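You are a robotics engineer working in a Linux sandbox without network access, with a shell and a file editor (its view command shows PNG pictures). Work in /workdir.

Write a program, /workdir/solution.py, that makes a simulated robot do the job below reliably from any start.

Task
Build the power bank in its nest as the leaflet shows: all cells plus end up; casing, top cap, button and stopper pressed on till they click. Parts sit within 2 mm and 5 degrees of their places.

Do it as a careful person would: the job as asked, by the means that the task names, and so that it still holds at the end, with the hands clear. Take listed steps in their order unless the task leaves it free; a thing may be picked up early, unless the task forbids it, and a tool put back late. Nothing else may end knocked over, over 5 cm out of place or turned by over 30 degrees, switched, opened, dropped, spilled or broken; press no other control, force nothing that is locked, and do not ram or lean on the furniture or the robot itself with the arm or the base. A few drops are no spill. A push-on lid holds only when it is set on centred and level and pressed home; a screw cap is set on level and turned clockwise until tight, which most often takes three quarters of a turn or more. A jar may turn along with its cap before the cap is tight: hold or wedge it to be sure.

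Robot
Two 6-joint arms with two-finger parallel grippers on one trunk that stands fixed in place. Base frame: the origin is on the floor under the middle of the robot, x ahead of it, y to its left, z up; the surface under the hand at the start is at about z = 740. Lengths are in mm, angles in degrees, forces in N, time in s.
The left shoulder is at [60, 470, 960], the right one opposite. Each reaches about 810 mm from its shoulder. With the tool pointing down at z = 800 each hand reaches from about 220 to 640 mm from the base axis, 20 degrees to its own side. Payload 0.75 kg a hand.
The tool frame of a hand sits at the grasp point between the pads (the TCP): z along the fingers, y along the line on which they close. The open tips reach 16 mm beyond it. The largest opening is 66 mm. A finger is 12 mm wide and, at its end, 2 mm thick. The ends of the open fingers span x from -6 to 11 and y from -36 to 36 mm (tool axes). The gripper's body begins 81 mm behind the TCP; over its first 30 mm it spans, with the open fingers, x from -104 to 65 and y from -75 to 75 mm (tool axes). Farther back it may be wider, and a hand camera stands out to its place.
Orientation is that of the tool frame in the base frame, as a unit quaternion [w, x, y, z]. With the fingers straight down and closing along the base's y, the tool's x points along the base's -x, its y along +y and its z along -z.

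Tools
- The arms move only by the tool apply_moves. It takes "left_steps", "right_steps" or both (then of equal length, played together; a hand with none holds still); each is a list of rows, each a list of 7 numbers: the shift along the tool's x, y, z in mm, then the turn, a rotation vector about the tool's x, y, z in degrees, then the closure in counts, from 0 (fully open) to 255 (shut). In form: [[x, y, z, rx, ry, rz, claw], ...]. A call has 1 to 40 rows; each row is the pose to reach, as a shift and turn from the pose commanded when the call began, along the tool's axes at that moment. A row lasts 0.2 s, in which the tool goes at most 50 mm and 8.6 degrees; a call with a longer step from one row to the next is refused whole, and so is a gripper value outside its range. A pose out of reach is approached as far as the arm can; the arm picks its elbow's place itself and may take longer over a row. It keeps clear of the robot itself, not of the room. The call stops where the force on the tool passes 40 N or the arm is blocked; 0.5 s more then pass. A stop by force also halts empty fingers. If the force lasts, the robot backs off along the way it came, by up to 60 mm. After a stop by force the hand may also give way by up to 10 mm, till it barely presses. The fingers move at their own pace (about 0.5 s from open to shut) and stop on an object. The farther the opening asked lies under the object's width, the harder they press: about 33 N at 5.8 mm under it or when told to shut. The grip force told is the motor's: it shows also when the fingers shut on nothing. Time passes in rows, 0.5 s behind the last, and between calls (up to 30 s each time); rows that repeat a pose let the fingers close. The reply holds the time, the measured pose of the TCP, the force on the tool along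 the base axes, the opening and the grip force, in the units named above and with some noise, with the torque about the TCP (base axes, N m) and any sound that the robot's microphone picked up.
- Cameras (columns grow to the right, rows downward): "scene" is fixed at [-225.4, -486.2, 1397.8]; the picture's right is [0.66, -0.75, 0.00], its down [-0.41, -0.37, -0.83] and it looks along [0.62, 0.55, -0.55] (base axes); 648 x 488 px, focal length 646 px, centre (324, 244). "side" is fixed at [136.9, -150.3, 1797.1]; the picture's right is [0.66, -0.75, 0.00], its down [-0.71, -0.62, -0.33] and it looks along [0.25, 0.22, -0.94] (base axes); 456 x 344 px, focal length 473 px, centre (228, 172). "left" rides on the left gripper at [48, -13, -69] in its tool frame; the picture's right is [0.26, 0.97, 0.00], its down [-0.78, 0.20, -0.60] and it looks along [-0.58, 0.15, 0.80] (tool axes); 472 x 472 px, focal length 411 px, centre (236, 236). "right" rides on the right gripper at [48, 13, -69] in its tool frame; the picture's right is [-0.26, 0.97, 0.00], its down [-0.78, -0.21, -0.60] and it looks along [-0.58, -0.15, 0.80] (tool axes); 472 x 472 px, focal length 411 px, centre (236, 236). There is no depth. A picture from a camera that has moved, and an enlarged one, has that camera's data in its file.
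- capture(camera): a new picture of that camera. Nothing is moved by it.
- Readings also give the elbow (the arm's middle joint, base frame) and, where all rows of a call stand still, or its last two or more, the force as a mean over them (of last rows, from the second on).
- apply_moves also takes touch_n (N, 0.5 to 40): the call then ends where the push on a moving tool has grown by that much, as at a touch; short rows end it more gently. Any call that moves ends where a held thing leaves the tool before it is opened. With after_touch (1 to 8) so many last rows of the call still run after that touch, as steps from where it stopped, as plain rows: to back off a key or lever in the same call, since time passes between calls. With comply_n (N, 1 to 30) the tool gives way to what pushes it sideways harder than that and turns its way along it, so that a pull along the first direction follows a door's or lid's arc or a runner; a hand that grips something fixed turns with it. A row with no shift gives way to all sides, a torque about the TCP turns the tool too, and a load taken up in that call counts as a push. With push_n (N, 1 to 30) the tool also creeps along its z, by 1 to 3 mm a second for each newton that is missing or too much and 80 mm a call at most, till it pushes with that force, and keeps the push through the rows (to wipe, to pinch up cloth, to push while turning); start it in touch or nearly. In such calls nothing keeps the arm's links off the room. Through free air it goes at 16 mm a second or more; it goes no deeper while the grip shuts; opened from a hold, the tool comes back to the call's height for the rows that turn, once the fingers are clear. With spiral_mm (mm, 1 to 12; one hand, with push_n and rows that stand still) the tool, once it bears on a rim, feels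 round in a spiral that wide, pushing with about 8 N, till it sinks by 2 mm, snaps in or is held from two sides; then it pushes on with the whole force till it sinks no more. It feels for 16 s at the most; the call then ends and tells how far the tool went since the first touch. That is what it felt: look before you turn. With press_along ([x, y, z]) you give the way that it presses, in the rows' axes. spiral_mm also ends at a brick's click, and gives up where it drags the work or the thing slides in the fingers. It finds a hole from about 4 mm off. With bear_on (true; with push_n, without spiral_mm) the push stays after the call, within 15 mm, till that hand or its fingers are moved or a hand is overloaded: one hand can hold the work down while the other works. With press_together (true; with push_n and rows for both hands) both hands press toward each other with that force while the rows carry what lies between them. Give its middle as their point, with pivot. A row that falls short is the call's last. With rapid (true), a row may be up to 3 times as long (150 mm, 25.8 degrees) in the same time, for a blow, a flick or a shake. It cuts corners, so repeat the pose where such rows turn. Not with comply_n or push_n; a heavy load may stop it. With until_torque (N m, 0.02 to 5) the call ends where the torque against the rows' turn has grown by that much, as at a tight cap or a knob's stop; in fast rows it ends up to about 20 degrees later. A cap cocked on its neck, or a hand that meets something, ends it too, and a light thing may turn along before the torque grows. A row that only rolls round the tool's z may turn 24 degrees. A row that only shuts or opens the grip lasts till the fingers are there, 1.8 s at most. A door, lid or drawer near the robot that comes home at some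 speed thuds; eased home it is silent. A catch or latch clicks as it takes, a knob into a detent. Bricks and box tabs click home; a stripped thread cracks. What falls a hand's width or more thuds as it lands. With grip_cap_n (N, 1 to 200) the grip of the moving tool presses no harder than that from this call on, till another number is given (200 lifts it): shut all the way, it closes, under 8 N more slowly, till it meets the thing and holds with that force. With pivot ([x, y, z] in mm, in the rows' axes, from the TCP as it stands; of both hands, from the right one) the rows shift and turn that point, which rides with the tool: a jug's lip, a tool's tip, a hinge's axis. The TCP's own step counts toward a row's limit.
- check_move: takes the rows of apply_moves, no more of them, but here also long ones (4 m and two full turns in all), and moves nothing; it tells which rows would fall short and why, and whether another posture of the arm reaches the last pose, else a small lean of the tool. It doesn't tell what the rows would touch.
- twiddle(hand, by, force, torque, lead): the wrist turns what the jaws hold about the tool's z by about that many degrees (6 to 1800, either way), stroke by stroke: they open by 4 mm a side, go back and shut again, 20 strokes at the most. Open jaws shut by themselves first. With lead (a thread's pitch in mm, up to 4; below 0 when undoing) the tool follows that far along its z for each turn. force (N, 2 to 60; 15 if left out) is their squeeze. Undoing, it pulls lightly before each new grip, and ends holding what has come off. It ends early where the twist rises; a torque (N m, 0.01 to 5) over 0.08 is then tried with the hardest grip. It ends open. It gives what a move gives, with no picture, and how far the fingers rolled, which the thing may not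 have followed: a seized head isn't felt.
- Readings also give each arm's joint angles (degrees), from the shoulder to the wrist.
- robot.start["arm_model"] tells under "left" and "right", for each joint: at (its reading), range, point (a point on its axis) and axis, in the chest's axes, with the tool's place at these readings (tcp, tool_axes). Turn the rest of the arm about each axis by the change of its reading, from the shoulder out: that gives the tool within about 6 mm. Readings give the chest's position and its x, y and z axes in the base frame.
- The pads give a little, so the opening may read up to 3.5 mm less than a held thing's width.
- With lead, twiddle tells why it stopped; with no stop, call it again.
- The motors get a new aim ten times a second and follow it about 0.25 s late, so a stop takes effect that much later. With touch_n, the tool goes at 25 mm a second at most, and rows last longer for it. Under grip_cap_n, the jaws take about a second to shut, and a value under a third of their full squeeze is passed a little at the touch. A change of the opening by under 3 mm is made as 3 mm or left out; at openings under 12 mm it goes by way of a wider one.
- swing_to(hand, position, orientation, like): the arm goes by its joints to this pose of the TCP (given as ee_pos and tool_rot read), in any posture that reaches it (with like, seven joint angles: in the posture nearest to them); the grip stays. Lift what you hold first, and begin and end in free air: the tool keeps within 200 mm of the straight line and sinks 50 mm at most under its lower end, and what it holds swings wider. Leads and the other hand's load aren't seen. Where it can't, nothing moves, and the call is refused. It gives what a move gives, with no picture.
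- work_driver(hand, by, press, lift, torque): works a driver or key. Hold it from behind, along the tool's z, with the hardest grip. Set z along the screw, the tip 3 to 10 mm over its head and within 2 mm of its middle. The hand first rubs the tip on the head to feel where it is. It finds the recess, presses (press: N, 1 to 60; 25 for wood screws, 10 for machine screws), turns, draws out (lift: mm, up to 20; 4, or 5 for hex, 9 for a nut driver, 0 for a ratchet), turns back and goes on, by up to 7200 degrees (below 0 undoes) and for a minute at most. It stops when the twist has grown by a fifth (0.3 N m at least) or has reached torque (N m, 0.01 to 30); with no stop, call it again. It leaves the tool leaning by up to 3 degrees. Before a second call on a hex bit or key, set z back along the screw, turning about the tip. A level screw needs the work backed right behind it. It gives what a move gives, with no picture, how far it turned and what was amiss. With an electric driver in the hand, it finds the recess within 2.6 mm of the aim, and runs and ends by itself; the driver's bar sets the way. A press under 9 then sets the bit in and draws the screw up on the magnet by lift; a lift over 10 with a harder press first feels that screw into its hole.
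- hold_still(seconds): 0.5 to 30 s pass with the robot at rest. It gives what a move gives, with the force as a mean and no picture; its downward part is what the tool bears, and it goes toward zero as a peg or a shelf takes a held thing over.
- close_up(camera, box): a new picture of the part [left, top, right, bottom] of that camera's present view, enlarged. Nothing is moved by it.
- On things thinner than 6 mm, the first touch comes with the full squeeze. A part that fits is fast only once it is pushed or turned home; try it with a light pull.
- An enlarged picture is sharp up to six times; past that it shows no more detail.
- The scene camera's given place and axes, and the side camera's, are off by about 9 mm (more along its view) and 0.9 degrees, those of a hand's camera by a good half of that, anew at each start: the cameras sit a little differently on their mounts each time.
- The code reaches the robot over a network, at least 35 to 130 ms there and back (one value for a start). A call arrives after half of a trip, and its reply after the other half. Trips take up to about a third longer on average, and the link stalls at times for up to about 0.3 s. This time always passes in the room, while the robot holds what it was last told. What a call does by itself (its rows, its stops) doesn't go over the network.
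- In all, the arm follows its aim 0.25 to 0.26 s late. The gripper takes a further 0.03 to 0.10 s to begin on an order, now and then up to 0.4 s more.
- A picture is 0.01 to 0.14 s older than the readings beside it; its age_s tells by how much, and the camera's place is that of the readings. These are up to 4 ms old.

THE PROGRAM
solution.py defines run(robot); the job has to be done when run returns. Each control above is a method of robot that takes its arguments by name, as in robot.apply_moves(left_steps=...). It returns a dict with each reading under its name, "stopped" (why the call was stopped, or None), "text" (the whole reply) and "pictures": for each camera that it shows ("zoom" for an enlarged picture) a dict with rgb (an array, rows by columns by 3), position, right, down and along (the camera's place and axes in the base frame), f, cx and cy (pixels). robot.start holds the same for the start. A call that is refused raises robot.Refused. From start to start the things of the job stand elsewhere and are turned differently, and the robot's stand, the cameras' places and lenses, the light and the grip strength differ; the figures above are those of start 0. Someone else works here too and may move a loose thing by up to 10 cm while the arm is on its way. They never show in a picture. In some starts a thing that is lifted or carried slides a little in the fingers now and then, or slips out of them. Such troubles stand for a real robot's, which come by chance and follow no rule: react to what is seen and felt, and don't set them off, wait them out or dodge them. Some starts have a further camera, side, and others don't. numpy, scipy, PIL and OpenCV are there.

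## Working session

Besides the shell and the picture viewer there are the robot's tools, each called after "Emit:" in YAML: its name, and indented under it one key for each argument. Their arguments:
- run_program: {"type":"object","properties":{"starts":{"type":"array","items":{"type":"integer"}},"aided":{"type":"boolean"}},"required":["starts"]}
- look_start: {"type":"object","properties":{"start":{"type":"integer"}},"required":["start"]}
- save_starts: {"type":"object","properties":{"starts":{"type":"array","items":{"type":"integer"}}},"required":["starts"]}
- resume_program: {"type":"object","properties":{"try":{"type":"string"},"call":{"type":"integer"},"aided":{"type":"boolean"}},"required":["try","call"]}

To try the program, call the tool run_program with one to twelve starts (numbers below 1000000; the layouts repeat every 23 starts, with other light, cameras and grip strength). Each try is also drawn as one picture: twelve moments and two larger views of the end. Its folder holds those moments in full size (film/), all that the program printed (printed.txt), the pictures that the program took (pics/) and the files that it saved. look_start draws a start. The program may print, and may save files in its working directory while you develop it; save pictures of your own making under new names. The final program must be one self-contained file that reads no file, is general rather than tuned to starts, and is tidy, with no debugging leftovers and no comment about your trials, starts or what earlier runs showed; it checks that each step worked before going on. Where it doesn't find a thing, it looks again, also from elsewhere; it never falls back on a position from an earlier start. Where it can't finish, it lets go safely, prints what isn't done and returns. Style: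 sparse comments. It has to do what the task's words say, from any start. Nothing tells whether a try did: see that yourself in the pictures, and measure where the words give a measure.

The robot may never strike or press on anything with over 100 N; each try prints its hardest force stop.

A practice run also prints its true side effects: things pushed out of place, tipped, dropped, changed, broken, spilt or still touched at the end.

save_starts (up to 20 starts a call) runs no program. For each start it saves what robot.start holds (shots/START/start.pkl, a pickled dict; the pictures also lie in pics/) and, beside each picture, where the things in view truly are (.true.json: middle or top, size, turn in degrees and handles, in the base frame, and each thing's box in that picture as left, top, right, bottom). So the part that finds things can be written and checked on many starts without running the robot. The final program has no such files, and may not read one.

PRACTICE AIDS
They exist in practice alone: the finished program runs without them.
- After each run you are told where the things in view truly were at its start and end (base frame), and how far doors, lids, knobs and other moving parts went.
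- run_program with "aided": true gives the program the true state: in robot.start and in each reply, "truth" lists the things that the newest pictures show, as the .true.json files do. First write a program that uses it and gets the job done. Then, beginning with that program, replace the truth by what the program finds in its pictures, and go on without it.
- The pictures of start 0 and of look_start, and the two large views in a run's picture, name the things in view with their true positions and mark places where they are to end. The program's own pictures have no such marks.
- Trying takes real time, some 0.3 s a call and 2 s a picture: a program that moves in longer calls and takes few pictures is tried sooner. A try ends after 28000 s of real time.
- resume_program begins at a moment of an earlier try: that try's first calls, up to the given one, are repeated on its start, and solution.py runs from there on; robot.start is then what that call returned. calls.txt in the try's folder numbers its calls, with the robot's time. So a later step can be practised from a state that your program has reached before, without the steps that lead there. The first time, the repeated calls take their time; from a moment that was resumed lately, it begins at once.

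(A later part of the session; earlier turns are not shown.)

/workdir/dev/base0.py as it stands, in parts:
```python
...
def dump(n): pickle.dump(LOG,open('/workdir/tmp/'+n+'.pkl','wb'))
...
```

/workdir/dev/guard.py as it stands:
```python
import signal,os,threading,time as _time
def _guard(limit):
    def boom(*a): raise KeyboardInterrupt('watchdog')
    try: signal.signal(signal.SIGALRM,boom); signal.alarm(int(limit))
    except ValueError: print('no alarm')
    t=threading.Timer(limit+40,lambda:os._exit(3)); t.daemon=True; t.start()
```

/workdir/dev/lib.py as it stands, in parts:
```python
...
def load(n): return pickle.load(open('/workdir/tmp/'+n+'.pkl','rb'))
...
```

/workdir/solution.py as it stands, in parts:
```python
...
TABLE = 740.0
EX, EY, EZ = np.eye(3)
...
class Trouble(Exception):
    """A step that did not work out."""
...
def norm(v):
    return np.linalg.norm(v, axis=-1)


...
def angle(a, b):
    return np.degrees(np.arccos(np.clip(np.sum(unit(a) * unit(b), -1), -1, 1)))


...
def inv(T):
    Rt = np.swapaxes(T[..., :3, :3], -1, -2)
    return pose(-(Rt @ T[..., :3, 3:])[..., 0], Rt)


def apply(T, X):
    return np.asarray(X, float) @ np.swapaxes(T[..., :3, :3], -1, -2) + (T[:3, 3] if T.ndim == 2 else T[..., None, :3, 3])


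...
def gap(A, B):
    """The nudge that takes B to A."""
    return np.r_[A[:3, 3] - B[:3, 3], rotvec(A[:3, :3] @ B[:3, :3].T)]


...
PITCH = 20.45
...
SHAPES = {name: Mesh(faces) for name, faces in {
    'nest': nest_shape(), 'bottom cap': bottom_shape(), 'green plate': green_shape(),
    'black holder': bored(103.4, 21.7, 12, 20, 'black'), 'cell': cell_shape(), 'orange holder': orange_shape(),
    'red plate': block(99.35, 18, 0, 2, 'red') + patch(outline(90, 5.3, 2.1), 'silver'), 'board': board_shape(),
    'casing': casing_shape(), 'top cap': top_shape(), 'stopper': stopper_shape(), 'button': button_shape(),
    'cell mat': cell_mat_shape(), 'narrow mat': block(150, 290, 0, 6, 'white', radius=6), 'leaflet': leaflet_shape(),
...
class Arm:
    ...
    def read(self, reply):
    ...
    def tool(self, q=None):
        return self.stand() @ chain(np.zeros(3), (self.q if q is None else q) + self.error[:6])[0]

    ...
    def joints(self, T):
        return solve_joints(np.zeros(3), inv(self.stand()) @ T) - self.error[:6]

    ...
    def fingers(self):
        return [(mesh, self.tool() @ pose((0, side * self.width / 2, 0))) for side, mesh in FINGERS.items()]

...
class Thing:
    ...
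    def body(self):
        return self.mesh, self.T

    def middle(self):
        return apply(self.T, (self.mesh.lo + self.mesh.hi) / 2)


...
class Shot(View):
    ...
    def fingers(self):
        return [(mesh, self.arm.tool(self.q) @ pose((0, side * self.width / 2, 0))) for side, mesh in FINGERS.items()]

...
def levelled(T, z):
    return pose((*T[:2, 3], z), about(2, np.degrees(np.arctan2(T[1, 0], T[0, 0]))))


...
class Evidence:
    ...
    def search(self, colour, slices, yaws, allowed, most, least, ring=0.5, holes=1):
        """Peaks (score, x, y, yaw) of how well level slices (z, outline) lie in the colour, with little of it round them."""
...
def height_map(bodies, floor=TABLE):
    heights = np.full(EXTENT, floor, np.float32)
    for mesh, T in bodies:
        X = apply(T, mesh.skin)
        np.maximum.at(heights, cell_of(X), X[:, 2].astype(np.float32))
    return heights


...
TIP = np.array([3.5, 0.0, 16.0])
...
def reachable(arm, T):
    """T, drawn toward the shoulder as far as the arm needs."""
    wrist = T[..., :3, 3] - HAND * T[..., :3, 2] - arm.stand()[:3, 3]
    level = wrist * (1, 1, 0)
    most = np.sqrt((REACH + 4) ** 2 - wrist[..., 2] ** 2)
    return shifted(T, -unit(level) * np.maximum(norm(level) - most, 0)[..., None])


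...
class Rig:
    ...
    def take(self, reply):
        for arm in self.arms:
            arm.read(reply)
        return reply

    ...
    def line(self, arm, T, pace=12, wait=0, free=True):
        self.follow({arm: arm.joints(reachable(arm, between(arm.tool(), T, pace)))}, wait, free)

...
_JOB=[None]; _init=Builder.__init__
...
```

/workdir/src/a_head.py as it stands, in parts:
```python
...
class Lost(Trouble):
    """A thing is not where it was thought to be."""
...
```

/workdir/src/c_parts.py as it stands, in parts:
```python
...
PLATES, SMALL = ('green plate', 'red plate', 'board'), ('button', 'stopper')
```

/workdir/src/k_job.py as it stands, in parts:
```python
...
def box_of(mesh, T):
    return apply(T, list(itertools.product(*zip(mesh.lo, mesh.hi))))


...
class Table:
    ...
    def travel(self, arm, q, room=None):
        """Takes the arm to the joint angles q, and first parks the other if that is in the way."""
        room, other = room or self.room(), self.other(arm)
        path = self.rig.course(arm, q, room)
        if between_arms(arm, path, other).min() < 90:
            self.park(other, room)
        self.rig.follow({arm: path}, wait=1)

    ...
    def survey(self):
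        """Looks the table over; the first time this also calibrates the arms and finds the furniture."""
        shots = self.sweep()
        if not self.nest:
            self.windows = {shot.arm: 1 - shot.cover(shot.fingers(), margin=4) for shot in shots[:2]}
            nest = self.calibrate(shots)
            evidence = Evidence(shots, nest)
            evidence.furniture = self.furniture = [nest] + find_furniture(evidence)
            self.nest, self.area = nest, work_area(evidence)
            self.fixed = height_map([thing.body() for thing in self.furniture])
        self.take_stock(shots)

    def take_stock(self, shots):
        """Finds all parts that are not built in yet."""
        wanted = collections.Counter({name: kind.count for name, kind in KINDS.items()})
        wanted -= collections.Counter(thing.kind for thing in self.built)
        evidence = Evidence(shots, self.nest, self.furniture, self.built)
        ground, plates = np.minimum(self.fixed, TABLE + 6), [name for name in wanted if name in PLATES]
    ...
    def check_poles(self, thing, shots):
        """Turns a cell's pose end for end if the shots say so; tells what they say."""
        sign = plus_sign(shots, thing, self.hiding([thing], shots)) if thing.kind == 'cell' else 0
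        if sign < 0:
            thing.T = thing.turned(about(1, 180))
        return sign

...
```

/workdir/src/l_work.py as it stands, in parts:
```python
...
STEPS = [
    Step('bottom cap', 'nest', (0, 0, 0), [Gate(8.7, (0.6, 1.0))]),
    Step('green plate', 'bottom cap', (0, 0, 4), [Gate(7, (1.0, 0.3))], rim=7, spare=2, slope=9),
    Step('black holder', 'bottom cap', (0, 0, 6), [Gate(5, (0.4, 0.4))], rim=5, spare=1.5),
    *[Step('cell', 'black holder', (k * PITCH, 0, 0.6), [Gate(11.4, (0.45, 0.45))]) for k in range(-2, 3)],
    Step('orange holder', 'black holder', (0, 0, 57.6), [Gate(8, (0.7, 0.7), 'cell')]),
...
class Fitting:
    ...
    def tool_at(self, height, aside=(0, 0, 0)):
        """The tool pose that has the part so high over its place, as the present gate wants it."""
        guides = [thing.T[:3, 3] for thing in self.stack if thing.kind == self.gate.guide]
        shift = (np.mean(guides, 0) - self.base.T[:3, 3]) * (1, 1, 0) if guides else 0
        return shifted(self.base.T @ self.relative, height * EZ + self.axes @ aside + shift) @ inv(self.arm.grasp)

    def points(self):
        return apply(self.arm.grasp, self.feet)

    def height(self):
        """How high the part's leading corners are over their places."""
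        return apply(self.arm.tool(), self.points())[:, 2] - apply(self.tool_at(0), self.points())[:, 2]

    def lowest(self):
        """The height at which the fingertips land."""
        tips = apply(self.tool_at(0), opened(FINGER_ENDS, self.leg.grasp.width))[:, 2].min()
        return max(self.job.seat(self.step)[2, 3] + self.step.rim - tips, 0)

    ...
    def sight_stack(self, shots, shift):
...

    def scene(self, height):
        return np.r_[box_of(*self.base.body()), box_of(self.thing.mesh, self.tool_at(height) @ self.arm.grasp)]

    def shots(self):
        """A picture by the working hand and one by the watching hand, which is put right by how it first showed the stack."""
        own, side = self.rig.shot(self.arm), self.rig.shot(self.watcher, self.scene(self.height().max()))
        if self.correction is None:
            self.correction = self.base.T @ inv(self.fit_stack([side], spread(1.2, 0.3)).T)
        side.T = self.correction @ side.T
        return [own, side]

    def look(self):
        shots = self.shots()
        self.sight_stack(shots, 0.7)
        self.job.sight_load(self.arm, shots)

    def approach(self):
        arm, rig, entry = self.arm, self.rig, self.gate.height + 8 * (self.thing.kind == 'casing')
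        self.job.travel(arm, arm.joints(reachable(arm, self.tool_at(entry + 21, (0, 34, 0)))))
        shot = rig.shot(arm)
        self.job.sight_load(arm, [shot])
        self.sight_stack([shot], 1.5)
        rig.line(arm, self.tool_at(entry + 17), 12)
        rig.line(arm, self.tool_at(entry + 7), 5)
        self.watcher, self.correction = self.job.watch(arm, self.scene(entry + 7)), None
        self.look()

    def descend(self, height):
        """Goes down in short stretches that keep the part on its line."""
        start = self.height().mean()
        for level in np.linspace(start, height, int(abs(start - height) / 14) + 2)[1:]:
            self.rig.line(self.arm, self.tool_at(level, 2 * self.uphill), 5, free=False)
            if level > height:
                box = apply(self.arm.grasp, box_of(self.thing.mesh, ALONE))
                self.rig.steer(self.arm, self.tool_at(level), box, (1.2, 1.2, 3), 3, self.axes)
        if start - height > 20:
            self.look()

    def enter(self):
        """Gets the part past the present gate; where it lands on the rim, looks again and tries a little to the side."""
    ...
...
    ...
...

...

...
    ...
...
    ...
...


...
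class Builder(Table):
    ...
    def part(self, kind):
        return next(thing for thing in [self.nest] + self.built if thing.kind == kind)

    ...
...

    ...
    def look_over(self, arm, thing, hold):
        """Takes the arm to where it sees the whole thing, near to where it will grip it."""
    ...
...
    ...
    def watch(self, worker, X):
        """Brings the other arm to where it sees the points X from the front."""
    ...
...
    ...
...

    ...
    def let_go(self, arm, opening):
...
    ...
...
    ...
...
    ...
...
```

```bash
            rig.dip(arm, self.points().mean(0), self.height().mean() - depth)
            if self.height().max() > inside and self.thing.kind not in PLATES:
                rig.bear(arm, arm.tool(), self.points().mean(0), 5)
            if self.thing.kind != 'cell' or self.height().max() > inside:
                self.look()
            if self.height().max() < inside:
                return
            rig.line(arm, shifted(arm.tool(), (gate.height + 4.5 - self.height().min()) * EZ), 4, free=False)
            self.look()
            rig.line(arm, self.tool_at(gate.height + 3, 2 * self.uphill), 4)
        raise Trouble('the %s does not go in' % self.thing.kind)

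    def lower(self):
        """Takes the part on down as far as it goes in the hand."""
        arm, rig, low = self.arm, self.rig, self.lowest()
        if self.step.slope:
            for level in np.linspace(self.height().mean(), low + 1, 3)[1:]:
                rig.steer(arm, self.tool_at(level, 2 * self.uphill), self.points(), (1, 0.4, 0.6), 2, self.axes)
            rig.steer(arm, self.tool_at(low + 0.5, -0.5 * self.uphill), self.points(), (0.5, 0.5, 0.7), 4, self.axes)
        elif self.height().mean() > low + 0.5:
            rig.line(arm, self.tool_at(low - 0.7), 3, free=False)
        if self.height().mean() > low + 1.2 and self.thing.kind not in PLATES and not self.step.clicks:
            rig.bear(arm, arm.tool(), self.points().mean(0), 7)
            if self.height().mean() > low + 3.5:
                raise Trouble('the %s jams' % self.thing.kind)

    def clicked(self):
        return self.rig.clicks > self.clicks

    def press(self, arm, point):
        """Pushes down harder and harder till there is a click."""
        start = arm.tool()
        for force in PUSHES:
            if not self.clicked():
                self.rig.bear(arm, shifted(start, (arm.tool() - start)[2, 3] * EZ), point, force)
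        self.rig.bear(arm, arm.tool(), point, 0)

    def seen(self):
        """Where the part lies now that it is let go, and how far its corners are from their places."""
        job, thing, shots = self.job, self.thing, self.shots()
        seat = min(twins_of(thing.kind, job.seat(self.step)), key=lambda T: norm(gap(T, thing.T)[3:]))
        best = job.refit(thing, shots, spread((1.2, 1.2, 0.4), (0.5, 0.5, 1)), seat)
        high, (length, width, _) = self.step.gates[-1].height, thing.mesh.hi
        tilts = [about(axis, sign * min(np.degrees(high / size / 2), 20)) for axis, size in ((0, width), (1, length)) for sign in (-1, 1)]
        for askew in [pose(high * EZ), *(pose(high / 2 * EZ, R) for R in tilts * (length > 45))]:
            fit = job.refit(thing, shots, spread(1.5, (3, 1.5, 1.5), self.axes), seat @ askew)
            if fit.score > best.score + 0.04:
                best = fit
        if best.score < 0.2:
            raise Lost('the %s is gone from its seat' % thing.kind)
        feet = feet_of(thing.mesh)
        thing.T = best.T
        return apply(best.T, feet) - apply(seat, feet), shots

    def settle(self, off):
        """Nudges a part that lies on a rim toward its place, with a fingertip near its worse end."""
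        ends = off.reshape(2, 2, 3).mean(1)
        worse = int(np.argmax(norm(ends)))
        normal = self.thing.T[:3, 2] * (1, 1, 0)
        way = unit(-ends[worse] * (1, 1, 0) / 2 + unit(normal) * min(norm(normal) / 0.03, 1))
        spot = apply(self.thing.T, ((2 * worse - 1) * 42, 0, 2 if self.thing.kind in PLATES else self.thing.mesh.hi[2]))
        arm, _ = self.job.touch(spot, [self.thing])
        self.rig.line(arm, shifted(arm.tool(), way * (norm(ends[worse, :2]) + 2.5) - EZ), 2, free=False)
        self.job.withdraw(arm)

    def run(self):
        job, arm, thing, step = self.job, self.arm, self.thing, self.step
        self.approach()
        for self.gate in step.gates:
            self.descend(self.gate.height + 3)
            self.enter()
        self.lower()
        if step.clicks and self.lowest() < 0.3:
            self.press(arm, self.points().mean(0))
        job.let_go(arm, self.leg.release)
        off, shots = self.seen()
        if thing.kind == 'cell' and job.check_poles(thing, shots) < 0:
            raise Trouble('the cell is upside down')
        for _ in range(3):
            if off[:, 2].max() < step.gates[-1].height - 1.5 and step.clicks or off[:, 2].max() < 1.7 or len(off) == 1:
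                break
            self.settle(off)
            self.review()
            off, _ = self.seen()
        if off[:, 2].max() > (step.gates[-1].height - 1 if step.clicks else 1.9) and not self.clicked():
            raise Trouble('the %s is not in its seat' % thing.kind)
        for _ in range(3 * step.clicks):
            if not self.clicked():
                presser, point = job.touch(apply(thing.T, (0, 0, thing.mesh.hi[2])), [thing])
                self.press(presser, point)
                job.withdraw(presser)
        if step.clicks and not self.clicked():
            job.doubts.append('the %s did not click' % thing.kind)
        thing.T, thing.step = levelled(thing.T, job.seat(step)[2, 3]), step
        job.loose.remove(thing)
        job.built.append(thing)

    def review(self):
        """Brings both cameras back to look at the part."""
        self.job.look_over(self.arm, self.thing, self.leg.hold)
        self.watcher, self.correction = self.job.watch(self.arm, box_of(*self.thing.body())), None


# ---------------------------------------------------------------- handling the parts

class Leg:
    """One carry of a part: by which arm and grasp, from which pose to which, and whether that is its seat."""

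    def __init__(self, thing, arms, grasps, legs, cost):
        source, target, choice = legs[0]
        self.thing, self.cost, self.last = thing, cost, len(legs) == 1
        self.arm, self.grasp = arms[choice // len(grasps)], grasps[choice % len(grasps)]
        self.start, skew = source.ways[source.way[choice]]
        self.hold = inv(self.start) @ skewed(self.start @ self.grasp.T, *skew)
        self.end = target.ways[target.way[choice]][0]
        self.opening, self.release, self.failures = source.opening[choice], target.opening[choice], 0


def squared(grasp, planned):
    """A part's pose in the tool frame, centred between the fingers and flat to them as the planned grasp has it."""
    pinch = apply(planned.T, TIP)
    R = turn_onto(grasp[:3, :3] @ planned.T[:3, 1], EY) @ grasp[:3, :3]
    return pose(apply(grasp, pinch) * (1, 0, 1) - R @ pinch, R)


class Builder(Table):

    def __init__(self, robot):
        super().__init__(robot)
        self.leg, self.stale, self.doubts = None, True, []

    def part(self, kind):
        return next(thing for thing in [self.nest] + self.built if thing.kind == kind)

    def seat(self, step):
        return self.part(step.base).T @ step.seat

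    def steps_left(self):
        return [step for step in STEPS if all(thing.step is not step for thing in self.built)]

    def outlook(self, thing, without):
        """The step for a thing, its seat, and the heights of the stack and of all else when its turn has come."""
        steps, stack = self.steps_left(), list(self.built)
        own = [step for step in steps if step.kind == thing.kind]
        step = own[0 if own[0] is steps[0] else -1]
        for coming in steps[:steps.index(step) + 1]:
            stack.append(Thing(coming.kind, next(t for t in [self.nest] + stack if t.kind == coming.base).T @ coming.seat))
        gone = {earlier.kind for earlier in steps[:steps.index(step)]} - {thing.kind}
        rest = self.heights([thing, *without, *self.built, *(t for t in self.loose if t.kind in gone)])
        return step, stack[-1].T, height_map([t.body() for t in stack[:-1]]), rest

    def route(self, thing, aside=False, later=False, without=(), held=None):
        """The first leg of the best way for a thing to its seat, or None.

        aside: by way of a spot on the table; later: as it would be when its turn has come; held: the leg that has it in hand.
        """
        step, seat, stack, rest = self.outlook(thing, without)
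        then, grasps = np.maximum(stack, rest), list(grasps_of(thing.kind))
        now = then if later else self.heights([thing, *without])
        if held:
            T = inv(held.arm.grasp)
            grasps.append(Grasp(apply(T, TIP), T[:3, :3], 0, held.grasp.width, 0, held.grasp.last))
        goal = Station([sloped(thing.kind, T, slope) for T in twins_of(thing.kind, seat) for slope in {step.slope, -step.slope}])
        floor = np.maximum(stack if thing.kind == 'cell' else seat[2, 3] + step.rim - step.spare, rest).astype(np.float32)
        rate_stations(self.arms, grasps, [goal], Room(then, floor))
        goal.cost[~np.tile([grasp.last for grasp in grasps], 2)] = np.inf
        stops = None
        for skews in (SQUARE,) if held else (SQUARE, ASKEW):
            start = Station(twins_of(thing.kind, thing.T), skews=skews)
            rate_stations(self.arms, grasps, [start], Room(now))
            if held:
                start.cost[:] = np.inf
                start.cost[(self.arms.index(held.arm) + 1) * len(grasps) - 1] = 0
            cost, legs = cheapest_route(start, [], goal, not aside)
            if cost > 6.5 and np.isfinite(start.cost).any():
                stops = self.stops(thing.kind, grasps, np.maximum(now, then)) if stops is None else stops
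                cost, legs = cheapest_route(start, stops, goal, not aside)
            if legs:
                return Leg(thing, self.arms, grasps, legs, cost)

    def spots(self, heights, radius, near):
        """Free places on the table, away from the nest."""
        area = self.area & (norm(GRID_POINTS - self.nest.T[:2, 3]) > 70)
        return free_spots(heights, area, radius + 12, near) or free_spots(heights, area, radius, near)

    def stops(self, kind, grasps, heights):
        radius = norm((SHAPES[kind].hi - SHAPES[kind].lo)[[0, 2]]) / 2 + 6
        stops = stations_at(kind, self.spots(heights, radius, (self.nest.T[0, 3] - 130, self.nest.T[1, 3] / 2)))
        if stops:
            rate_stations(self.arms, grasps, stops, Room(heights))
        return stops

    def in_nest(self, thing):
        return np.all(np.abs(apply(inv(self.nest.T) @ thing.T, thing.mesh.skin)[:, :2]) < (60, 20), 1).any()

    def best_leg(self, things, aside):
        """The cheapest carry of one of the things, or else of a neighbour that is in their way."""
        legs = [leg for thing in things if (leg := self.route(thing, aside))]
        if legs:
            return min(legs, key=lambda leg: leg.cost)
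        for thing in things:
            spacing = {other: min(norm(other.middle() - X) for X in (thing.middle(), self.nest.T[:3, 3]))
                       for other in self.loose if other is not thing}
            near = sorted(spacing, key=spacing.get)[:6]
            for blockers in [[other] for other in near] + [near]:
                if self.route(thing, aside, without=blockers):
                    for other in blockers:
                        if leg := self.route(other, aside=True):
                            return leg

    def choose(self):
        """What to carry next: what lies in the nest, what the stack will put out of reach, or the part whose turn it is."""
        kind = self.steps_left()[0].kind
        due, inside = [t for t in self.loose if t.kind == kind], [t for t in self.loose if self.in_nest(t)]
        if not due:
            raise Lost('no %s is in sight' % kind)
        if inside and (leg := self.best_leg(inside, len(inside) > 1 or inside[0] not in due)):
            return leg
        for thing in self.loose:
            if thing.kind != kind and not thing.can_wait:
                thing.can_wait, waiting = True, self.route(thing, later=True)
                if not waiting or waiting.cost > 14:
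                    leg = self.route(thing, aside=True) if waiting else self.best_leg([thing], True)
                    if leg and (not waiting or leg.cost < waiting.cost):
                        thing.can_wait = False
                        return leg
        leg = self.best_leg(due, False)
        if not leg:
            self.lose(due[0])
        return leg

    def look_over(self, arm, thing, hold):
        """Takes the arm to where it sees the whole thing, near to where it will grip it."""
        room, X = self.room(), box_of(*thing.body())
        is_long = thing.mesh.hi[0] > 45
        shifts = itertools.product((45, 60, 30) if is_long else (0, 20, -15), (0, 20, -20) if is_long else (40, -40, 25, -25), (-55, -80))
        T = reachable(arm, shifted(thing.T @ hold @ pose(list(shifts)), 15 * EZ))
        for share in (0.85, 0.45):
            q = self.viewpoints(arm, T, X, room, share)
            if not len(q):
                q = self.viewpoints(arm, orbit(arm, thing.middle(), (140, 240), (0, 45)), X, room, share)
                q = q[np.argsort(np.abs(q - arm.joints(thing.T @ hold)).max(1))]
            if len(q):
                arm.opening = 66
                return self.travel(arm, q[0], room)
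        self.travel(arm, arm.joints(T[0]), room)

    def pick(self, leg):
        """Takes the thing up, unless a close look shows that the plan no longer holds."""
        arm, rig, thing = leg.arm, self.rig, leg.thing
        thing.T = leg.start
        self.look_over(arm, thing, leg.hold)
        shots = [rig.shot(arm)]
        poses = [thing.T, thing.turned(HALF_TURN)][:1 + (thing.kind in ('board', 'top cap'))]
        cov = spread((2, 2, 1.2), 3 if thing.kind in SMALL else (1, 1, 2))
        fit = max((self.locate(thing, shots, cov, T) for T in poses), key=lambda fit: fit.score)
        if fit.score < LEAST_SCORE / (1 + self.misses(thing)):
            self.lose(thing)
        change, thing.T = gap(fit.T, thing.T), fit.T
        if self.check_poles(thing, shots) < 0 or norm(change[:3]) > 5 or norm(change[3:]) > 8:
            return
        near = reachable(arm, backed(thing.T @ leg.hold, 24))
        if norm(gap(near, arm.tool())[3:]) < 10:
            rig.line(arm, near, 18, wait=1)
        else:
            self.travel(arm, arm.joints(near), self.room([thing]))
        shots.append(rig.shot(arm))
        again = self.refit(thing, shots[1:], spread(1, 1))
        if again.points > 60 and again.score < 0.4 * fit.score:
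            self.lose(thing)
        thing.T = self.refit(thing, shots, spread(1, (0.5, 0.5, 1))).T
        goal = thing.T @ leg.hold
        rig.grip(arm, leg.opening)
        rig.line(arm, backed(goal, 1), 6)
        rig.steer(arm, goal, TIP[None], (1.5, 1.0, 0.6), 8, levelled(goal, 0)[:3, :3])
        taken = inv(arm.tool()) @ thing.T
        rig.grip(arm, 0, grip_cap_n=LIGHT_GRIP if thing.kind in PLATES else HARD_GRIP)
        if not -4.5 < arm.width - leg.grasp.width < 3:
            rig.grip(arm, leg.opening)
            self.withdraw(arm)
            self.lose(thing)
        self.loose.remove(thing)
        arm.load, arm.grasp, self.leg = thing, squared(taken, leg.grasp), leg

    def sight_load(self, arm, shots):
        """Sees how the load sits in the fingers."""
        thing = arm.load
        thing.T = arm.tool() @ arm.grasp
        cov = spread((1, 0.6, 1), (2 if thing.kind in PLATES else 0.7, 1.5, 0.8), arm.tool()[:3, :3])
        fit = self.locate(thing, shots, cov, arm.tool() @ squared(arm.grasp, self.leg.grasp))
        if fit.points > 60 and fit.score < 0.17:
            self.leg.failures += 1
            raise Trouble('the %s is not seen in the hand' % thing.kind)
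        thing.T, arm.grasp = fit.T, inv(arm.tool()) @ fit.T

    def watch(self, worker, X):
        """Brings the other arm to where it sees the points X from the front."""
        arm, room, front = self.other(worker), self.room(), bearing(self.nest.T[:3, 1])
        low = Room(self.heights(), np.where(norm(GRID_POINTS - X.mean(0)[:2]) < 62, TABLE, self.heights()))
        for share, leeway, slants in ((0.85, 60, (42, 64)), (0.6, 100, (25, 64))):
            T = np.r_[orbit(arm, X.mean(0), (210, 380), slants, (front - leeway, front + leeway), 12000), arm.tool()[None]]
            q = self.viewpoints(arm, T, X, low, share)
            q = q[between_arms(arm, q, worker) > 55]
            sight = X.mean(0) - (arm.tool(q) @ arm.lens())[:, :3, 3]
            cost = (norm(sight) / 150 + (np.degrees(np.arcsin(unit(sight * (1, 1, 0)) @ self.nest.T[:3, 0])) / 35) ** 2
                    + ((angle(sight, -EZ) - 54) / 14) ** 2 + np.minimum(np.abs(q - arm.q).max(1), 40) / 60 + strain(q) / 3)
            for best in q[np.argsort(cost)[:12]]:
                if np.abs(best - arm.q).max() < 0.01:
                    return arm
                path = self.rig.course(arm, best, room)
                if between_arms(arm, path, worker).min() > 30:
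                    arm.opening = 66
                    self.rig.follow({arm: path}, wait=1)
                    return arm
        raise Trouble('the nest cannot be watched')

    def touch(self, X, without):
        """Sets the shut fingertips of a hand lightly on the point X; tells the arm and the point on it that touches."""
        room, options = Room(self.heights(), np.full(EXTENT, TABLE, np.float32)), []
        turns = np.array(list(itertools.product(range(0, 360, 15), range(-40, 41, 5))), float)
        R = self.nest.T[:3, :3] @ about(2, turns[:, 0]) @ DOWN @ about(1, turns[:, 1])
        points = TIP + 4.5 * np.outer(np.clip(-R[:, 2, 0] / 0.08, -1, 1), EX)
        T = pose(X - (R @ points[..., None])[..., 0], R)
        for arm in self.arms:
            cost = rate_tool(arm, T, np.zeros(len(T)), room)[0] + (turns[:, 1] / 25) ** 2 + np.abs(R[:, :, 1] @ self.nest.T[:3, 0])
            options.append((cost.min(), arm, cost.argmin()))
        cost, arm, k = min(options, key=lambda option: option[0])
        if not np.isfinite(cost):
            raise Trouble('out of reach')
        self.travel(arm, arm.joints(shifted(T[k], 14 * EZ)))
        self.rig.grip(arm, 0, grip_cap_n=HARD_GRIP)
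        self.rig.line(arm, shifted(T[k], 3 * EZ), 5)
        self.rig.steer(arm, shifted(T[k], 2.5 * EZ), points[k][None], (0.7, 0.7, 1), 6, self.nest.T[:3, :3])
        self.rig.dip(arm, points[k], apply(arm.tool(), points[k])[2] - X[2] + 1.5)
        return arm, points[k]

    def withdraw(self, arm):
        """Backs an empty hand out the way it came."""
        self.rig.line(arm, reachable(arm, backed(arm.tool(), 40)), 10, free=False)

    def rise(self, arm):
        """Lifts the hand and its load straight up till they are clear of everything under them."""
        room = self.room()
        need = np.clip(22 - room.over(room.tight, arm.tool(), hand_points(arm)), 0, 110)
        if need > 8:
            self.rig.line(arm, shifted(arm.tool(), max(need, 25) * EZ), 8, free=False)

    def let_go(self, arm, opening):
        """Eases off any push, opens the fingers and backs away; the load is a loose thing again."""
        thing = arm.load
        thing.T = arm.tool() @ arm.grasp
        self.rig.grip(arm, arm.opening)
        arm.load = None
        self.loose.append(thing)
        self.rig.grip(arm, opening)
        self.withdraw(arm)

    def put_down(self, leg):
        """Sets the load on the table, to be taken again later or in another way."""
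        arm, rig, thing = leg.arm, self.rig, leg.thing
        self.travel(arm, arm.joints(reachable(arm, shifted(leg.end, 25 * EZ) @ inv(arm.grasp))))
        self.sight_load(arm, [rig.shot(arm)])
        rig.line(arm, shifted(leg.end, 4 * EZ) @ inv(arm.grasp), 8)
        rig.line(arm, shifted(leg.end, -1.5 * EZ) @ inv(arm.grasp), 2.5, free=False)
        self.let_go(arm, leg.release)
        thing.T = pose((*thing.T[:2, 3], leg.end[2, 3]), leg.end[:3, :3])
        thing.examined, thing.can_wait = thing.kind not in SMALL, True

    def abandon(self, arm):
        """Opens the hand just over a free spot, whatever it may still hold."""
        heights, T = self.heights(), arm.tool()
        drop = apply(T, hand_points(arm))[:, 2].min() - T[2, 3]
        for spot in self.spots(heights, 45, (T[:2, 3] + (350, 150 * arm.side)) / 2):
            low = pose(spot + (4 - drop) * EZ, T[:3, :3])
            if np.isfinite(strain(arm.joints(low))) and Room(heights).for_hand(low, 66) > 3:
                self.travel(arm, arm.joints(reachable(arm, shifted(low, 25 * EZ))))
                self.rig.line(arm, low, 6, free=False)
                break
        arm.load, self.stale = None, True
        self.rig.grip(arm, min(arm.width + 20, 66))
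        self.rise(arm)

    def deliver(self, leg):
        """Takes the load to its seat or to the table; plans anew if it has slid in the fingers or did not go in."""
        arm, thing = leg.arm, leg.thing
        self.rise(arm)
        if arm.width < leg.grasp.width - 4.5 or leg.failures > 3:
            return self.abandon(arm)
        self.sight_load(arm, [self.rig.shot(arm)])
        slide = gap(inv(arm.grasp), leg.grasp.T)
        if leg.failures or self.stale or norm(slide[:3]) > 4 or norm(slide[3:]) > 6:
            due = thing.kind == self.steps_left()[0].kind and not any(map(self.in_nest, self.loose))
            self.leg = self.route(thing, aside=not due or self.stale or leg.failures > 1, held=leg)
            if not self.leg:
                return self.abandon(arm)
            self.leg.failures, leg = leg.failures, self.leg
        leg.failures += 1
        if leg.last:
            Fitting(self, self.steps_left()[0], leg).run()
        else:
            self.put_down(leg)

    def steady(self):
        """Gets an arm that was stopped into free air, where its commanded pose can be set again."""
        for arm in self.arms:
            if not arm.aim_known:
                self.rise(arm)
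                self.rig.anchor(arm)

    def advance(self):
        self.steady()
        unknown = [thing for thing in self.loose if not thing.examined]
        if any(arm.load for arm in self.arms):
            self.deliver(self.leg)
        elif self.stale:
            if self.built:
                self.audit()
            self.survey()
            self.stale = False
        elif unknown:
            self.examine(unknown[0])
        else:
            self.pick(self.choose())

    def build(self):
        setbacks = 0
        for _ in range(250):
            if not self.steps_left():
                return
            try:
                self.advance()
            except Trouble as trouble:
                self.stale |= isinstance(trouble, Lost)
                setbacks += 1
                if setbacks > 30:
                    raise

    def finish(self):
        """Lets go of anything held and takes both hands clear."""
        self.steady()
        for arm in self.arms:
            if arm.load:
                self.rise(arm)
                self.abandon(arm)
        for arm in sorted(self.arms, key=lambda arm: -arm.tool()[2, 3]):
            self.park(arm, self.room())


def run(robot):
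    job = Builder(robot)
    for stage in (job.build, job.finish):
        try:
            stage()
        except (Trouble, robot.Refused) as trouble:
            print('Gave up:', trouble)
    for note in job.doubts + ['the %s is not built in' % step.kind for step in job.steps_left()]:
        print('Not done:', note)
E
```

```text
(no output)
```

```bash
cd /workdir; python3 - <<'E'
def sub(f,a,b):
    s=open(f).read(); assert a in s,(f,a); open(f,'w').write(s.replace(a,b,1))
L='src/l_work.py'
sub(L,'''    def scene(self, height):
        return np.r_[box_of(*self.base.body()), box_of(self.thing.mesh, self.tool_at(height) @ self.arm.grasp)]
''','''    def scene(self):
        T = self.arm.tool() @ self.arm.grasp if self.arm.load else self.thing.T
        return np.r_[box_of(*self.base.body()), box_of(self.thing.mesh, T)]
''')
sub(L,"self.scene(self.height().max())","self.scene()")
sub(L,'''        self.job.sight_load(self.arm, shots)

    def approach''','''        self.job.sight_load(self.arm, shots)
        return shots

    def approach''')
s=open(L).read(); a=s.index("    def approach(self):"); b=s.index("    def descend(")
s=s[:a]+'''    def approach(self):
        job, arm, rig, seat = self.job, self.arm, self.rig, self.job.seat(self.step)
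        others = [thing for thing in self.stack if thing.kind == self.thing.kind]
        away = -4 * sum(np.sign(x) for thing in others if abs(x := (inv(seat) @ thing.T)[0, 3]) < 1.5 * PITCH)
        entry = max(self.gate.height, *(box_of(*thing.body())[:, 2].max() - seat[2, 3] for thing in self.stack if thing not in others))
        job.travel(arm, arm.joints(reachable(arm, self.tool_at(entry + 21, (away, 34, 0)))))
        shot = rig.shot(arm)
        job.sight_load(arm, [shot])
        self.sight_stack([shot], 1.5)
        rig.line(arm, self.tool_at(entry + 17, (away, 0, 0)), 12)
        rig.line(arm, self.tool_at(entry + 7, (away / 4, 0, 0)), 5)
        self.watcher, self.correction = job.watch(arm, self.scene()), None
        if job.check_poles(self.thing, self.look()) < 0:
            arm.grasp = inv(arm.tool()) @ self.thing.T
            raise Trouble('the cell is upside down')

'''+s[b:]
a=s.index("    def run(self):"); b=s.index("# ---------------------------------------------------------------- handling")
s=s[:a]+'''    def review(self):
        """Brings both cameras back to look at the part."""
        self.job.look_over(self.arm, self.thing, self.leg.hold)
        self.watcher, self.correction = self.job.watch(self.arm, self.scene()), None

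    def check(self):
        """Makes sure that the part let go lies in its seat, or ready to be pressed home."""
        limit = self.gate.height - 1.2 if self.step.clicks else 1.8
        for attempt in range(5):
            off = self.seen()
            if off[:, 2].max() < limit or self.clicked():
                return
            if attempt == 4 or self.thing.kind in ('cell', 'casing', *SMALL) or norm(off).max() > 12:
                raise Trouble('the %s is not in its seat' % self.thing.kind)
            self.settle(off)
            self.review()

    def run(self):
        job, arm, thing, step = self.job, self.arm, self.thing, self.step
        self.approach()
        for self.gate in step.gates:
            self.descend(self.gate.height + 3)
            self.enter()
        self.lower()
        if step.clicks and self.lowest() < 0.3:
            self.press(arm, self.points().mean(0))
        job.let_go(arm, self.leg.release)
        self.check()
        for _ in range(3):
            if step.clicks and not self.clicked() and thing.kind != 'casing':
                presser, point = job.touch(apply(thing.T, (0, 0, thing.mesh.hi[2])))
                self.press(presser, point)
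                job.withdraw(presser)
        if step.clicks and not self.clicked():
            job.doubts.append('the %s did not click' % thing.kind)
        thing.T, thing.step = levelled(thing.T, job.seat(step)[2, 3]), step
        job.loose.remove(thing)
        job.built.append(thing)


'''+s[b:]
open(L,'w').write(s)
sub(L,"return apply(best.T, feet) - apply(seat, feet), shots","return apply(best.T, feet) - apply(seat, feet)")
sub(L,"self.job.touch(spot, [self.thing])","self.job.touch(spot)")
sub(L,"def touch(self, X, without):","def touch(self, X):")
sub(L,'''        if arm.width < leg.grasp.width - 4.5 or leg.failures > 3:
            return self.abandon(arm)
''','''        if arm.width < min(0.8, leg.grasp.width - 4.5):
            arm.load = None
            raise Lost('the %s has slipped out' % thing.kind)
        if arm.width < leg.grasp.width - 4.5 or leg.failures > 3:
            return self.abandon(arm)
''')
sub(L,'''            except Trouble as trouble:
                self.stale |= isinstance(trouble, Lost)
                setbacks += 1
''','''            except Exception as trouble:
                self.stale |= type(trouble) is not Trouble
                setbacks += 1
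''')
sub(L,"except (Trouble, robot.Refused) as trouble:","except Exception as trouble:")
K='src/k_job.py'
sub(K,'''        if not self.nest:
            self.windows''','''        first = not self.nest
        if first:
            self.windows''')
sub(K,'''        self.take_stock(shots)

''','''        self.take_stock(shots)
        for thing in self.loose:
            if first and thing.kind in PLATES and abs(thing.T[2, 3] - TABLE - 13) < 3:
                thing.T = levelled(thing.T, TABLE + 13)
                self.fixed = np.maximum(self.fixed, height_map([(SHAPES['riser'], thing.T)]))

''')
sub(K,'''        for thing in self.loose:
            if self.sweeps == 1 and thing.kind in PLATES and abs(thing.T[2, 3] - TABLE - 13) < 3:
                thing.T = levelled(thing.T, TABLE + 13)
                self.fixed = np.maximum(self.fixed, height_map([(SHAPES['riser'], thing.T)]))
''','')
E
cat > dev/hooks.py <<'E'


# ------------------------------------------------ dev hooks
import pickle,time,sys,traceback,os,re,resource
np.set_printoptions(precision=2,suppress=True,linewidth=200)
_LOG=open('log.txt','w',buffering=1); _N=[0]; _TRUTH={}; _PIC=[0]; _T0=time.time(); _JOB=[None]; _SIM=[0]
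_KIND={'bottom cap':'bottom cap','green contact plate':'green plate','black cell holder':'black holder','round cell':'cell','orange cell holder':'orange holder','red contact plate':'red plate','control board':'board','outer casing':'casing','top cap':'top cap','power button':'button','dust stopper':'stopper'}
def say(*a): print('[%d]'%_N[0],*a,file=_LOG)
class Spy:
    def __init__(s,r): s._r=r; s.start=r.start; s.Refused=r.Refused
    def __getattr__(s,name):
        f=getattr(s._r,name)
        def g(**kw):
            if os.path.exists('/workdir/STOP') or os.path.exists('STOP'): raise KeyboardInterrupt('stop file')
            try: r=f(**kw)
            finally: _N[0]+=1
            _SIM[0]=r.get('time',_SIM[0])
            if name in('capture','close_up'):
                _TRUTH['now']=r.get('truth',[])
                if re.search('sound|click|thud',r['text']): say('PICTEXT',r['text'][-200:])
            else:
                h=[k[:-6] for k in kw if k.endswith('_steps')] or [kw.get('hand','left')]; o={k:v for k,v in kw.items() if not k.endswith('_steps') and name!='swing_to'}
                extra=[l for l in r['text'].split('\n') if not re.match(r'(time|left_|right_|chest|stops so far|(left|right) joints allow)',l) and l.strip()]
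                for a in h[:1]:
                    print('   %d t%.0f %s n%d'%(_N[0],r['time'],a[0],len(kw.get(a+'_steps',[]))),r[a+'_ee_pos'],'F',r[a+'_contact_force'],'w',r[a+'_grip_width'],r[a+'_gripper_force'],o or '',*(['EXTRA',' | '.join(extra)] if extra else []),file=_LOG)
            return r
        return g
def truth_of(kind,X):
    c=[t for t in _TRUTH.get('now',[]) if _KIND.get(t['name'],t['name'])==kind]
    t=min(c,key=lambda t:norm(np.subtract(t['centre'],X)),default=None)
    return t and 'TRUE %s yaw %g tilt %g'%([int(c) for c in t['centre']],t['yaw'],t['tilt']) or ''
def told(T,mesh):
    return '%s yaw %.1f tilt %.1f'%(apply(T,(mesh.lo+mesh.hi)/2).round(1),np.degrees(np.arctan2(T[1,0],T[0,0])),angle(T[:3,2],EZ))
def _wrap(cls,name,before=None,after=None):
    f=getattr(cls,name)
    def g(self,*a,**k):
        if before: before(self,*a,**k)
        r=f(self,*a,**k)
        if after: after(self,r,*a,**k)
        return r
    setattr(cls,name,g)
def _fit(tag,t,f): say(tag,t.kind,'s%.2f n%d'%(f.score,f.points),'moved',gap(f.T,t.T).round(1),told(f.T,t.mesh),truth_of(t.kind,t.middle()))
_wrap(Table,'locate',after=lambda s,f,t,*a,**k:_fit('locate',t,f))
_wrap(Fitting,'fit_stack',after=lambda s,f,*a:_fit('stack',s.base,f))
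_wrap(Fitting,'look',after=lambda s,r:say('LOOK',s.thing.kind,'h',s.height().round(1),'off',(s.axes.T@(apply(s.arm.tool(),s.points())-apply(s.tool_at(0),s.points())).T)[:2,[0,-1]].round(1).tolist()))
_wrap(Fitting,'seen',after=lambda s,off:say('SEEN',s.thing.kind,'z',off[:,2].round(1),'xy',(off@s.axes)[[0,-1],:2].round(1).tolist(),truth_of(s.thing.kind,s.thing.middle())))
_wrap(Fitting,'enter',after=lambda s,r:say('ENTERED',s.thing.kind,s.gate.height,s.height().round(1),'low %.1f'%s.lowest()))
_wrap(Fitting,'lower',after=lambda s,r:say('LOWERED',s.thing.kind,s.height().round(1)))
_wrap(Fitting,'press',after=lambda s,r,*a:say('PRESSED',s.thing.kind,s.clicked()))
_wrap(Fitting,'settle',before=lambda s,off:say('SETTLE',s.thing.kind))
_wrap(Fitting,'run',after=lambda s,r:say('BUILT',s.thing.kind,len(s.job.built),'sim %.0f real %.0f cpu %.0f mem %d'%(_SIM[0],time.time()-_T0,time.process_time(),resource.getrusage(0).ru_maxrss/1024)))
_wrap(Rig,'dip',before=lambda s,*a:say('DIP'))
_wrap(Table,'examine',after=lambda s,r,t:(t.kind in(*SMALL,'casing') or t.kind=='cell' and t.T[2,2]<.95) and say('EXAMINED',t.kind,told(t.T,t.mesh),truth_of(t.kind,t.middle())))
_wrap(Table,'check_poles',after=lambda s,r,t,sh:t.kind=='cell' and say('poles',r))
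_wrap(Table,'take_stock',after=lambda s,r,sh:say('STOCK',len(s.loose),'; '.join('%s %s %.0f'%(t.kind,t.middle().round().astype(int),angle(t.T[:3,2],EZ)) for t in s.loose)))
_wrap(Table,'audit',after=lambda s,r:say('AUDIT',len(s.built)))
_wrap(Builder,'pick',before=lambda s,l:say('PICK',l.thing.kind,l.arm.name,'cost %.1f'%l.cost,'last' if l.last else 'ASIDE %s'%l.end[:3,3].round(),'at',apply(l.grasp.T,TIP).round(1),'z',l.grasp.T[:3,2].round(2),l.opening,l.release))
_wrap(Builder,'abandon',before=lambda s,a:say('ABANDON'))
_wrap(Builder,'put_down',before=lambda s,l:say('PUT',l.thing.kind))
class _P(pickle.Pickler):
    def persistent_id(s,o):
        if isinstance(o,type) and globals().get(o.__name__) is o: return('c',o.__name__)
        if isinstance(o,Spy): return('r',)
        if isinstance(o,Mesh): return('m',next(k for k,v in SHAPES.items() if v is o))
        if isinstance(o,Step): return('s',STEPS.index(o))
        if isinstance(o,np.ndarray) and o.ndim==3 and o.size>2e5: return('z',)
def save(job):
    import gzip; os.makedirs('st',exist_ok=True)
    with gzip.open('st/%04d.pkl'%_N[0],'wb',1) as f: _P(f).dump(job)
def restore(robot,path):
    import gzip
    class U(pickle.Unpickler):
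        def persistent_load(s,p): return {'c':lambda:globals()[p[1]],'r':lambda:robot,'m':lambda:SHAPES[p[1]],'s':lambda:STEPS[p[1]],'z':lambda:None}[p[0]]()
    job=_JOB[0]=U(gzip.open(path)).load(); _N[0]=int(path[-8:-4])
    if robot: job.rig.take(robot.start)
    return job
_advance=Builder.advance
def advance(self):
    save(self)
    try: _advance(self)
    except Exception as e:
        say('TROUBLE',repr(e),'in',[f.name for f in traceback.extract_tb(e.__traceback__) if f.name not in('g','advance')][-4:])
        if not isinstance(e,Trouble): say('BUG',traceback.format_exc())
        _N.append(0)
        if len(_N)>MAXTROUBLE or not isinstance(e,Trouble) and len(_N)>3: raise KeyboardInterrupt('too many troubles')
        raise
Builder.advance=advance; MAXTROUBLE=12
def _keep(self,s,arm,X=None):
    os.makedirs('shots',exist_ok=True); job=_JOB[0]
    pickle.dump(dict(rgb=cv2.imencode('.png',s.rgb)[1],f=s.f,centre=s.centre,T=s.T,arm=arm.name,balance=s.balance,fingers=[[T for m,T in a.fingers()] for a in self.arms],truth=_TRUTH.get('now'),
        things=[(t.kind,t.T) for t in job.loose+job.built+job.furniture],load=[(a.load.kind,a.tool()@a.grasp) for a in self.arms if a.load]),open('shots/%04d.pkl'%_N[0],'wb'))
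_wrap(Rig,'shot',after=_keep)
_wrap(Builder,'__init__',after=lambda s,r,robot:_JOB.__setitem__(0,s))
_run=run
def run(robot):
    _guard(LIMIT); robot=Spy(robot)
    try:
        if robot.start['time']>0:
            job=restore(robot,open('/workdir/dev/RESUME').read().strip()); job.build(); job.finish(); print(job.doubts,[s.kind for s in job.steps_left()])
        else: _run(robot)
    except KeyboardInterrupt as e: print('aborted',e)
    say('END',len(_JOB[0].built),'sim %.0f real %.0f'%(_SIM[0],time.time()-_T0))
LIMIT=2700
E
cat > dev/b.sh <<'E'
#!/bin/bash
cd /workdir; rm -f STOP; dev/build.sh src/*.py dev/guard.py dev/hooks.py "$@"
E
chmod +x dev/b.sh; dev/b.sh; python3 -m pyflakes solution.py 2>&1 | head; cat dev/dry.py; df -h /workdir | tail -1; du -sh runs
```

```text
2545 solution.py
python3.13: No module named pyflakes
# dry run of solution.py against a kinematic stand-in that only validates the calls
import pickle,runpy,os,sys,numpy as np
from scipy.spatial.transform import Rotation as Ro
G=runpy.run_path('/workdir/solution.py'); os.chdir('/workdir/tmp')
class R:
    class Refused(Exception): pass
    def __init__(s):
        s.start=pickle.load(open('/workdir/shots/%s/start.pkl'%(sys.argv[1] if len(sys.argv)>1 else 3),'rb')); s.r=dict(s.start); s.T={}; s.n=0; s.t=0; s.p=0
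        for h in('left','right'):
            q=s.r[h+'_tool_rot']; s.T[h]=G['pose'](s.r[h+'_ee_pos'],Ro.from_quat(q[1:]+q[:1]).as_matrix())
    def apply_moves(s,left_steps=None,right_steps=None,**kw):
        s.n+=1; s.r=dict(s.r,stopped=None); s.t+=.5+.2*len(left_steps or right_steps)
        for h,rows in(('left',left_steps),('right',right_steps)):
            if rows is None: continue
            rows=np.array(rows); assert 1<=len(rows)<=40 and np.isfinite(rows).all()
            Ts=np.r_[[np.eye(4)],G['pose'](rows[:,:3],G['rot'](rows[:,3:6]))]; D=G['inv'](Ts[:-1])@Ts[1:]
            assert G['norm'](D[:,:3,3]).max()<=50 and G['norm'](G['rotvec'](D[:,:3,:3])).max()<=8.6
            T=s.T[h]=s.T[h]@Ts[-1]; q=Ro.from_matrix(T[:3,:3]).as_quat(); s.r[h+'_ee_pos']=list(T[:3,3]); s.r[h+'_tool_rot']=[q[3],*q[:3]]
            j=G['solve_joints'](np.array([60,470 if h=='left' else -470,960.]),T); assert np.isfinite(j).all()
            s.r[h+'_joint angles']=list(np.insert(j*([-1,1,1,-1,1,-1] if h=='left' else 1),2,0))
        return s.r
    def hold_still(s,seconds): return s.r
    def capture(s,camera): s.p+=1; return dict(s.r,truth=[dict(name="control board",centre=[452,-146,758])])
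    def close_up(s,camera,box): s.p+=1; return dict(s.r,pictures={'zoom':s.r['pictures'][camera]})
r=R(); G['run'](r); print('dry ok: calls',r.n,'sim s %.0f'%r.t,'pictures',r.p)
/dev/vda        252G  3.4G   78G   5% /
1.5G	runs
```

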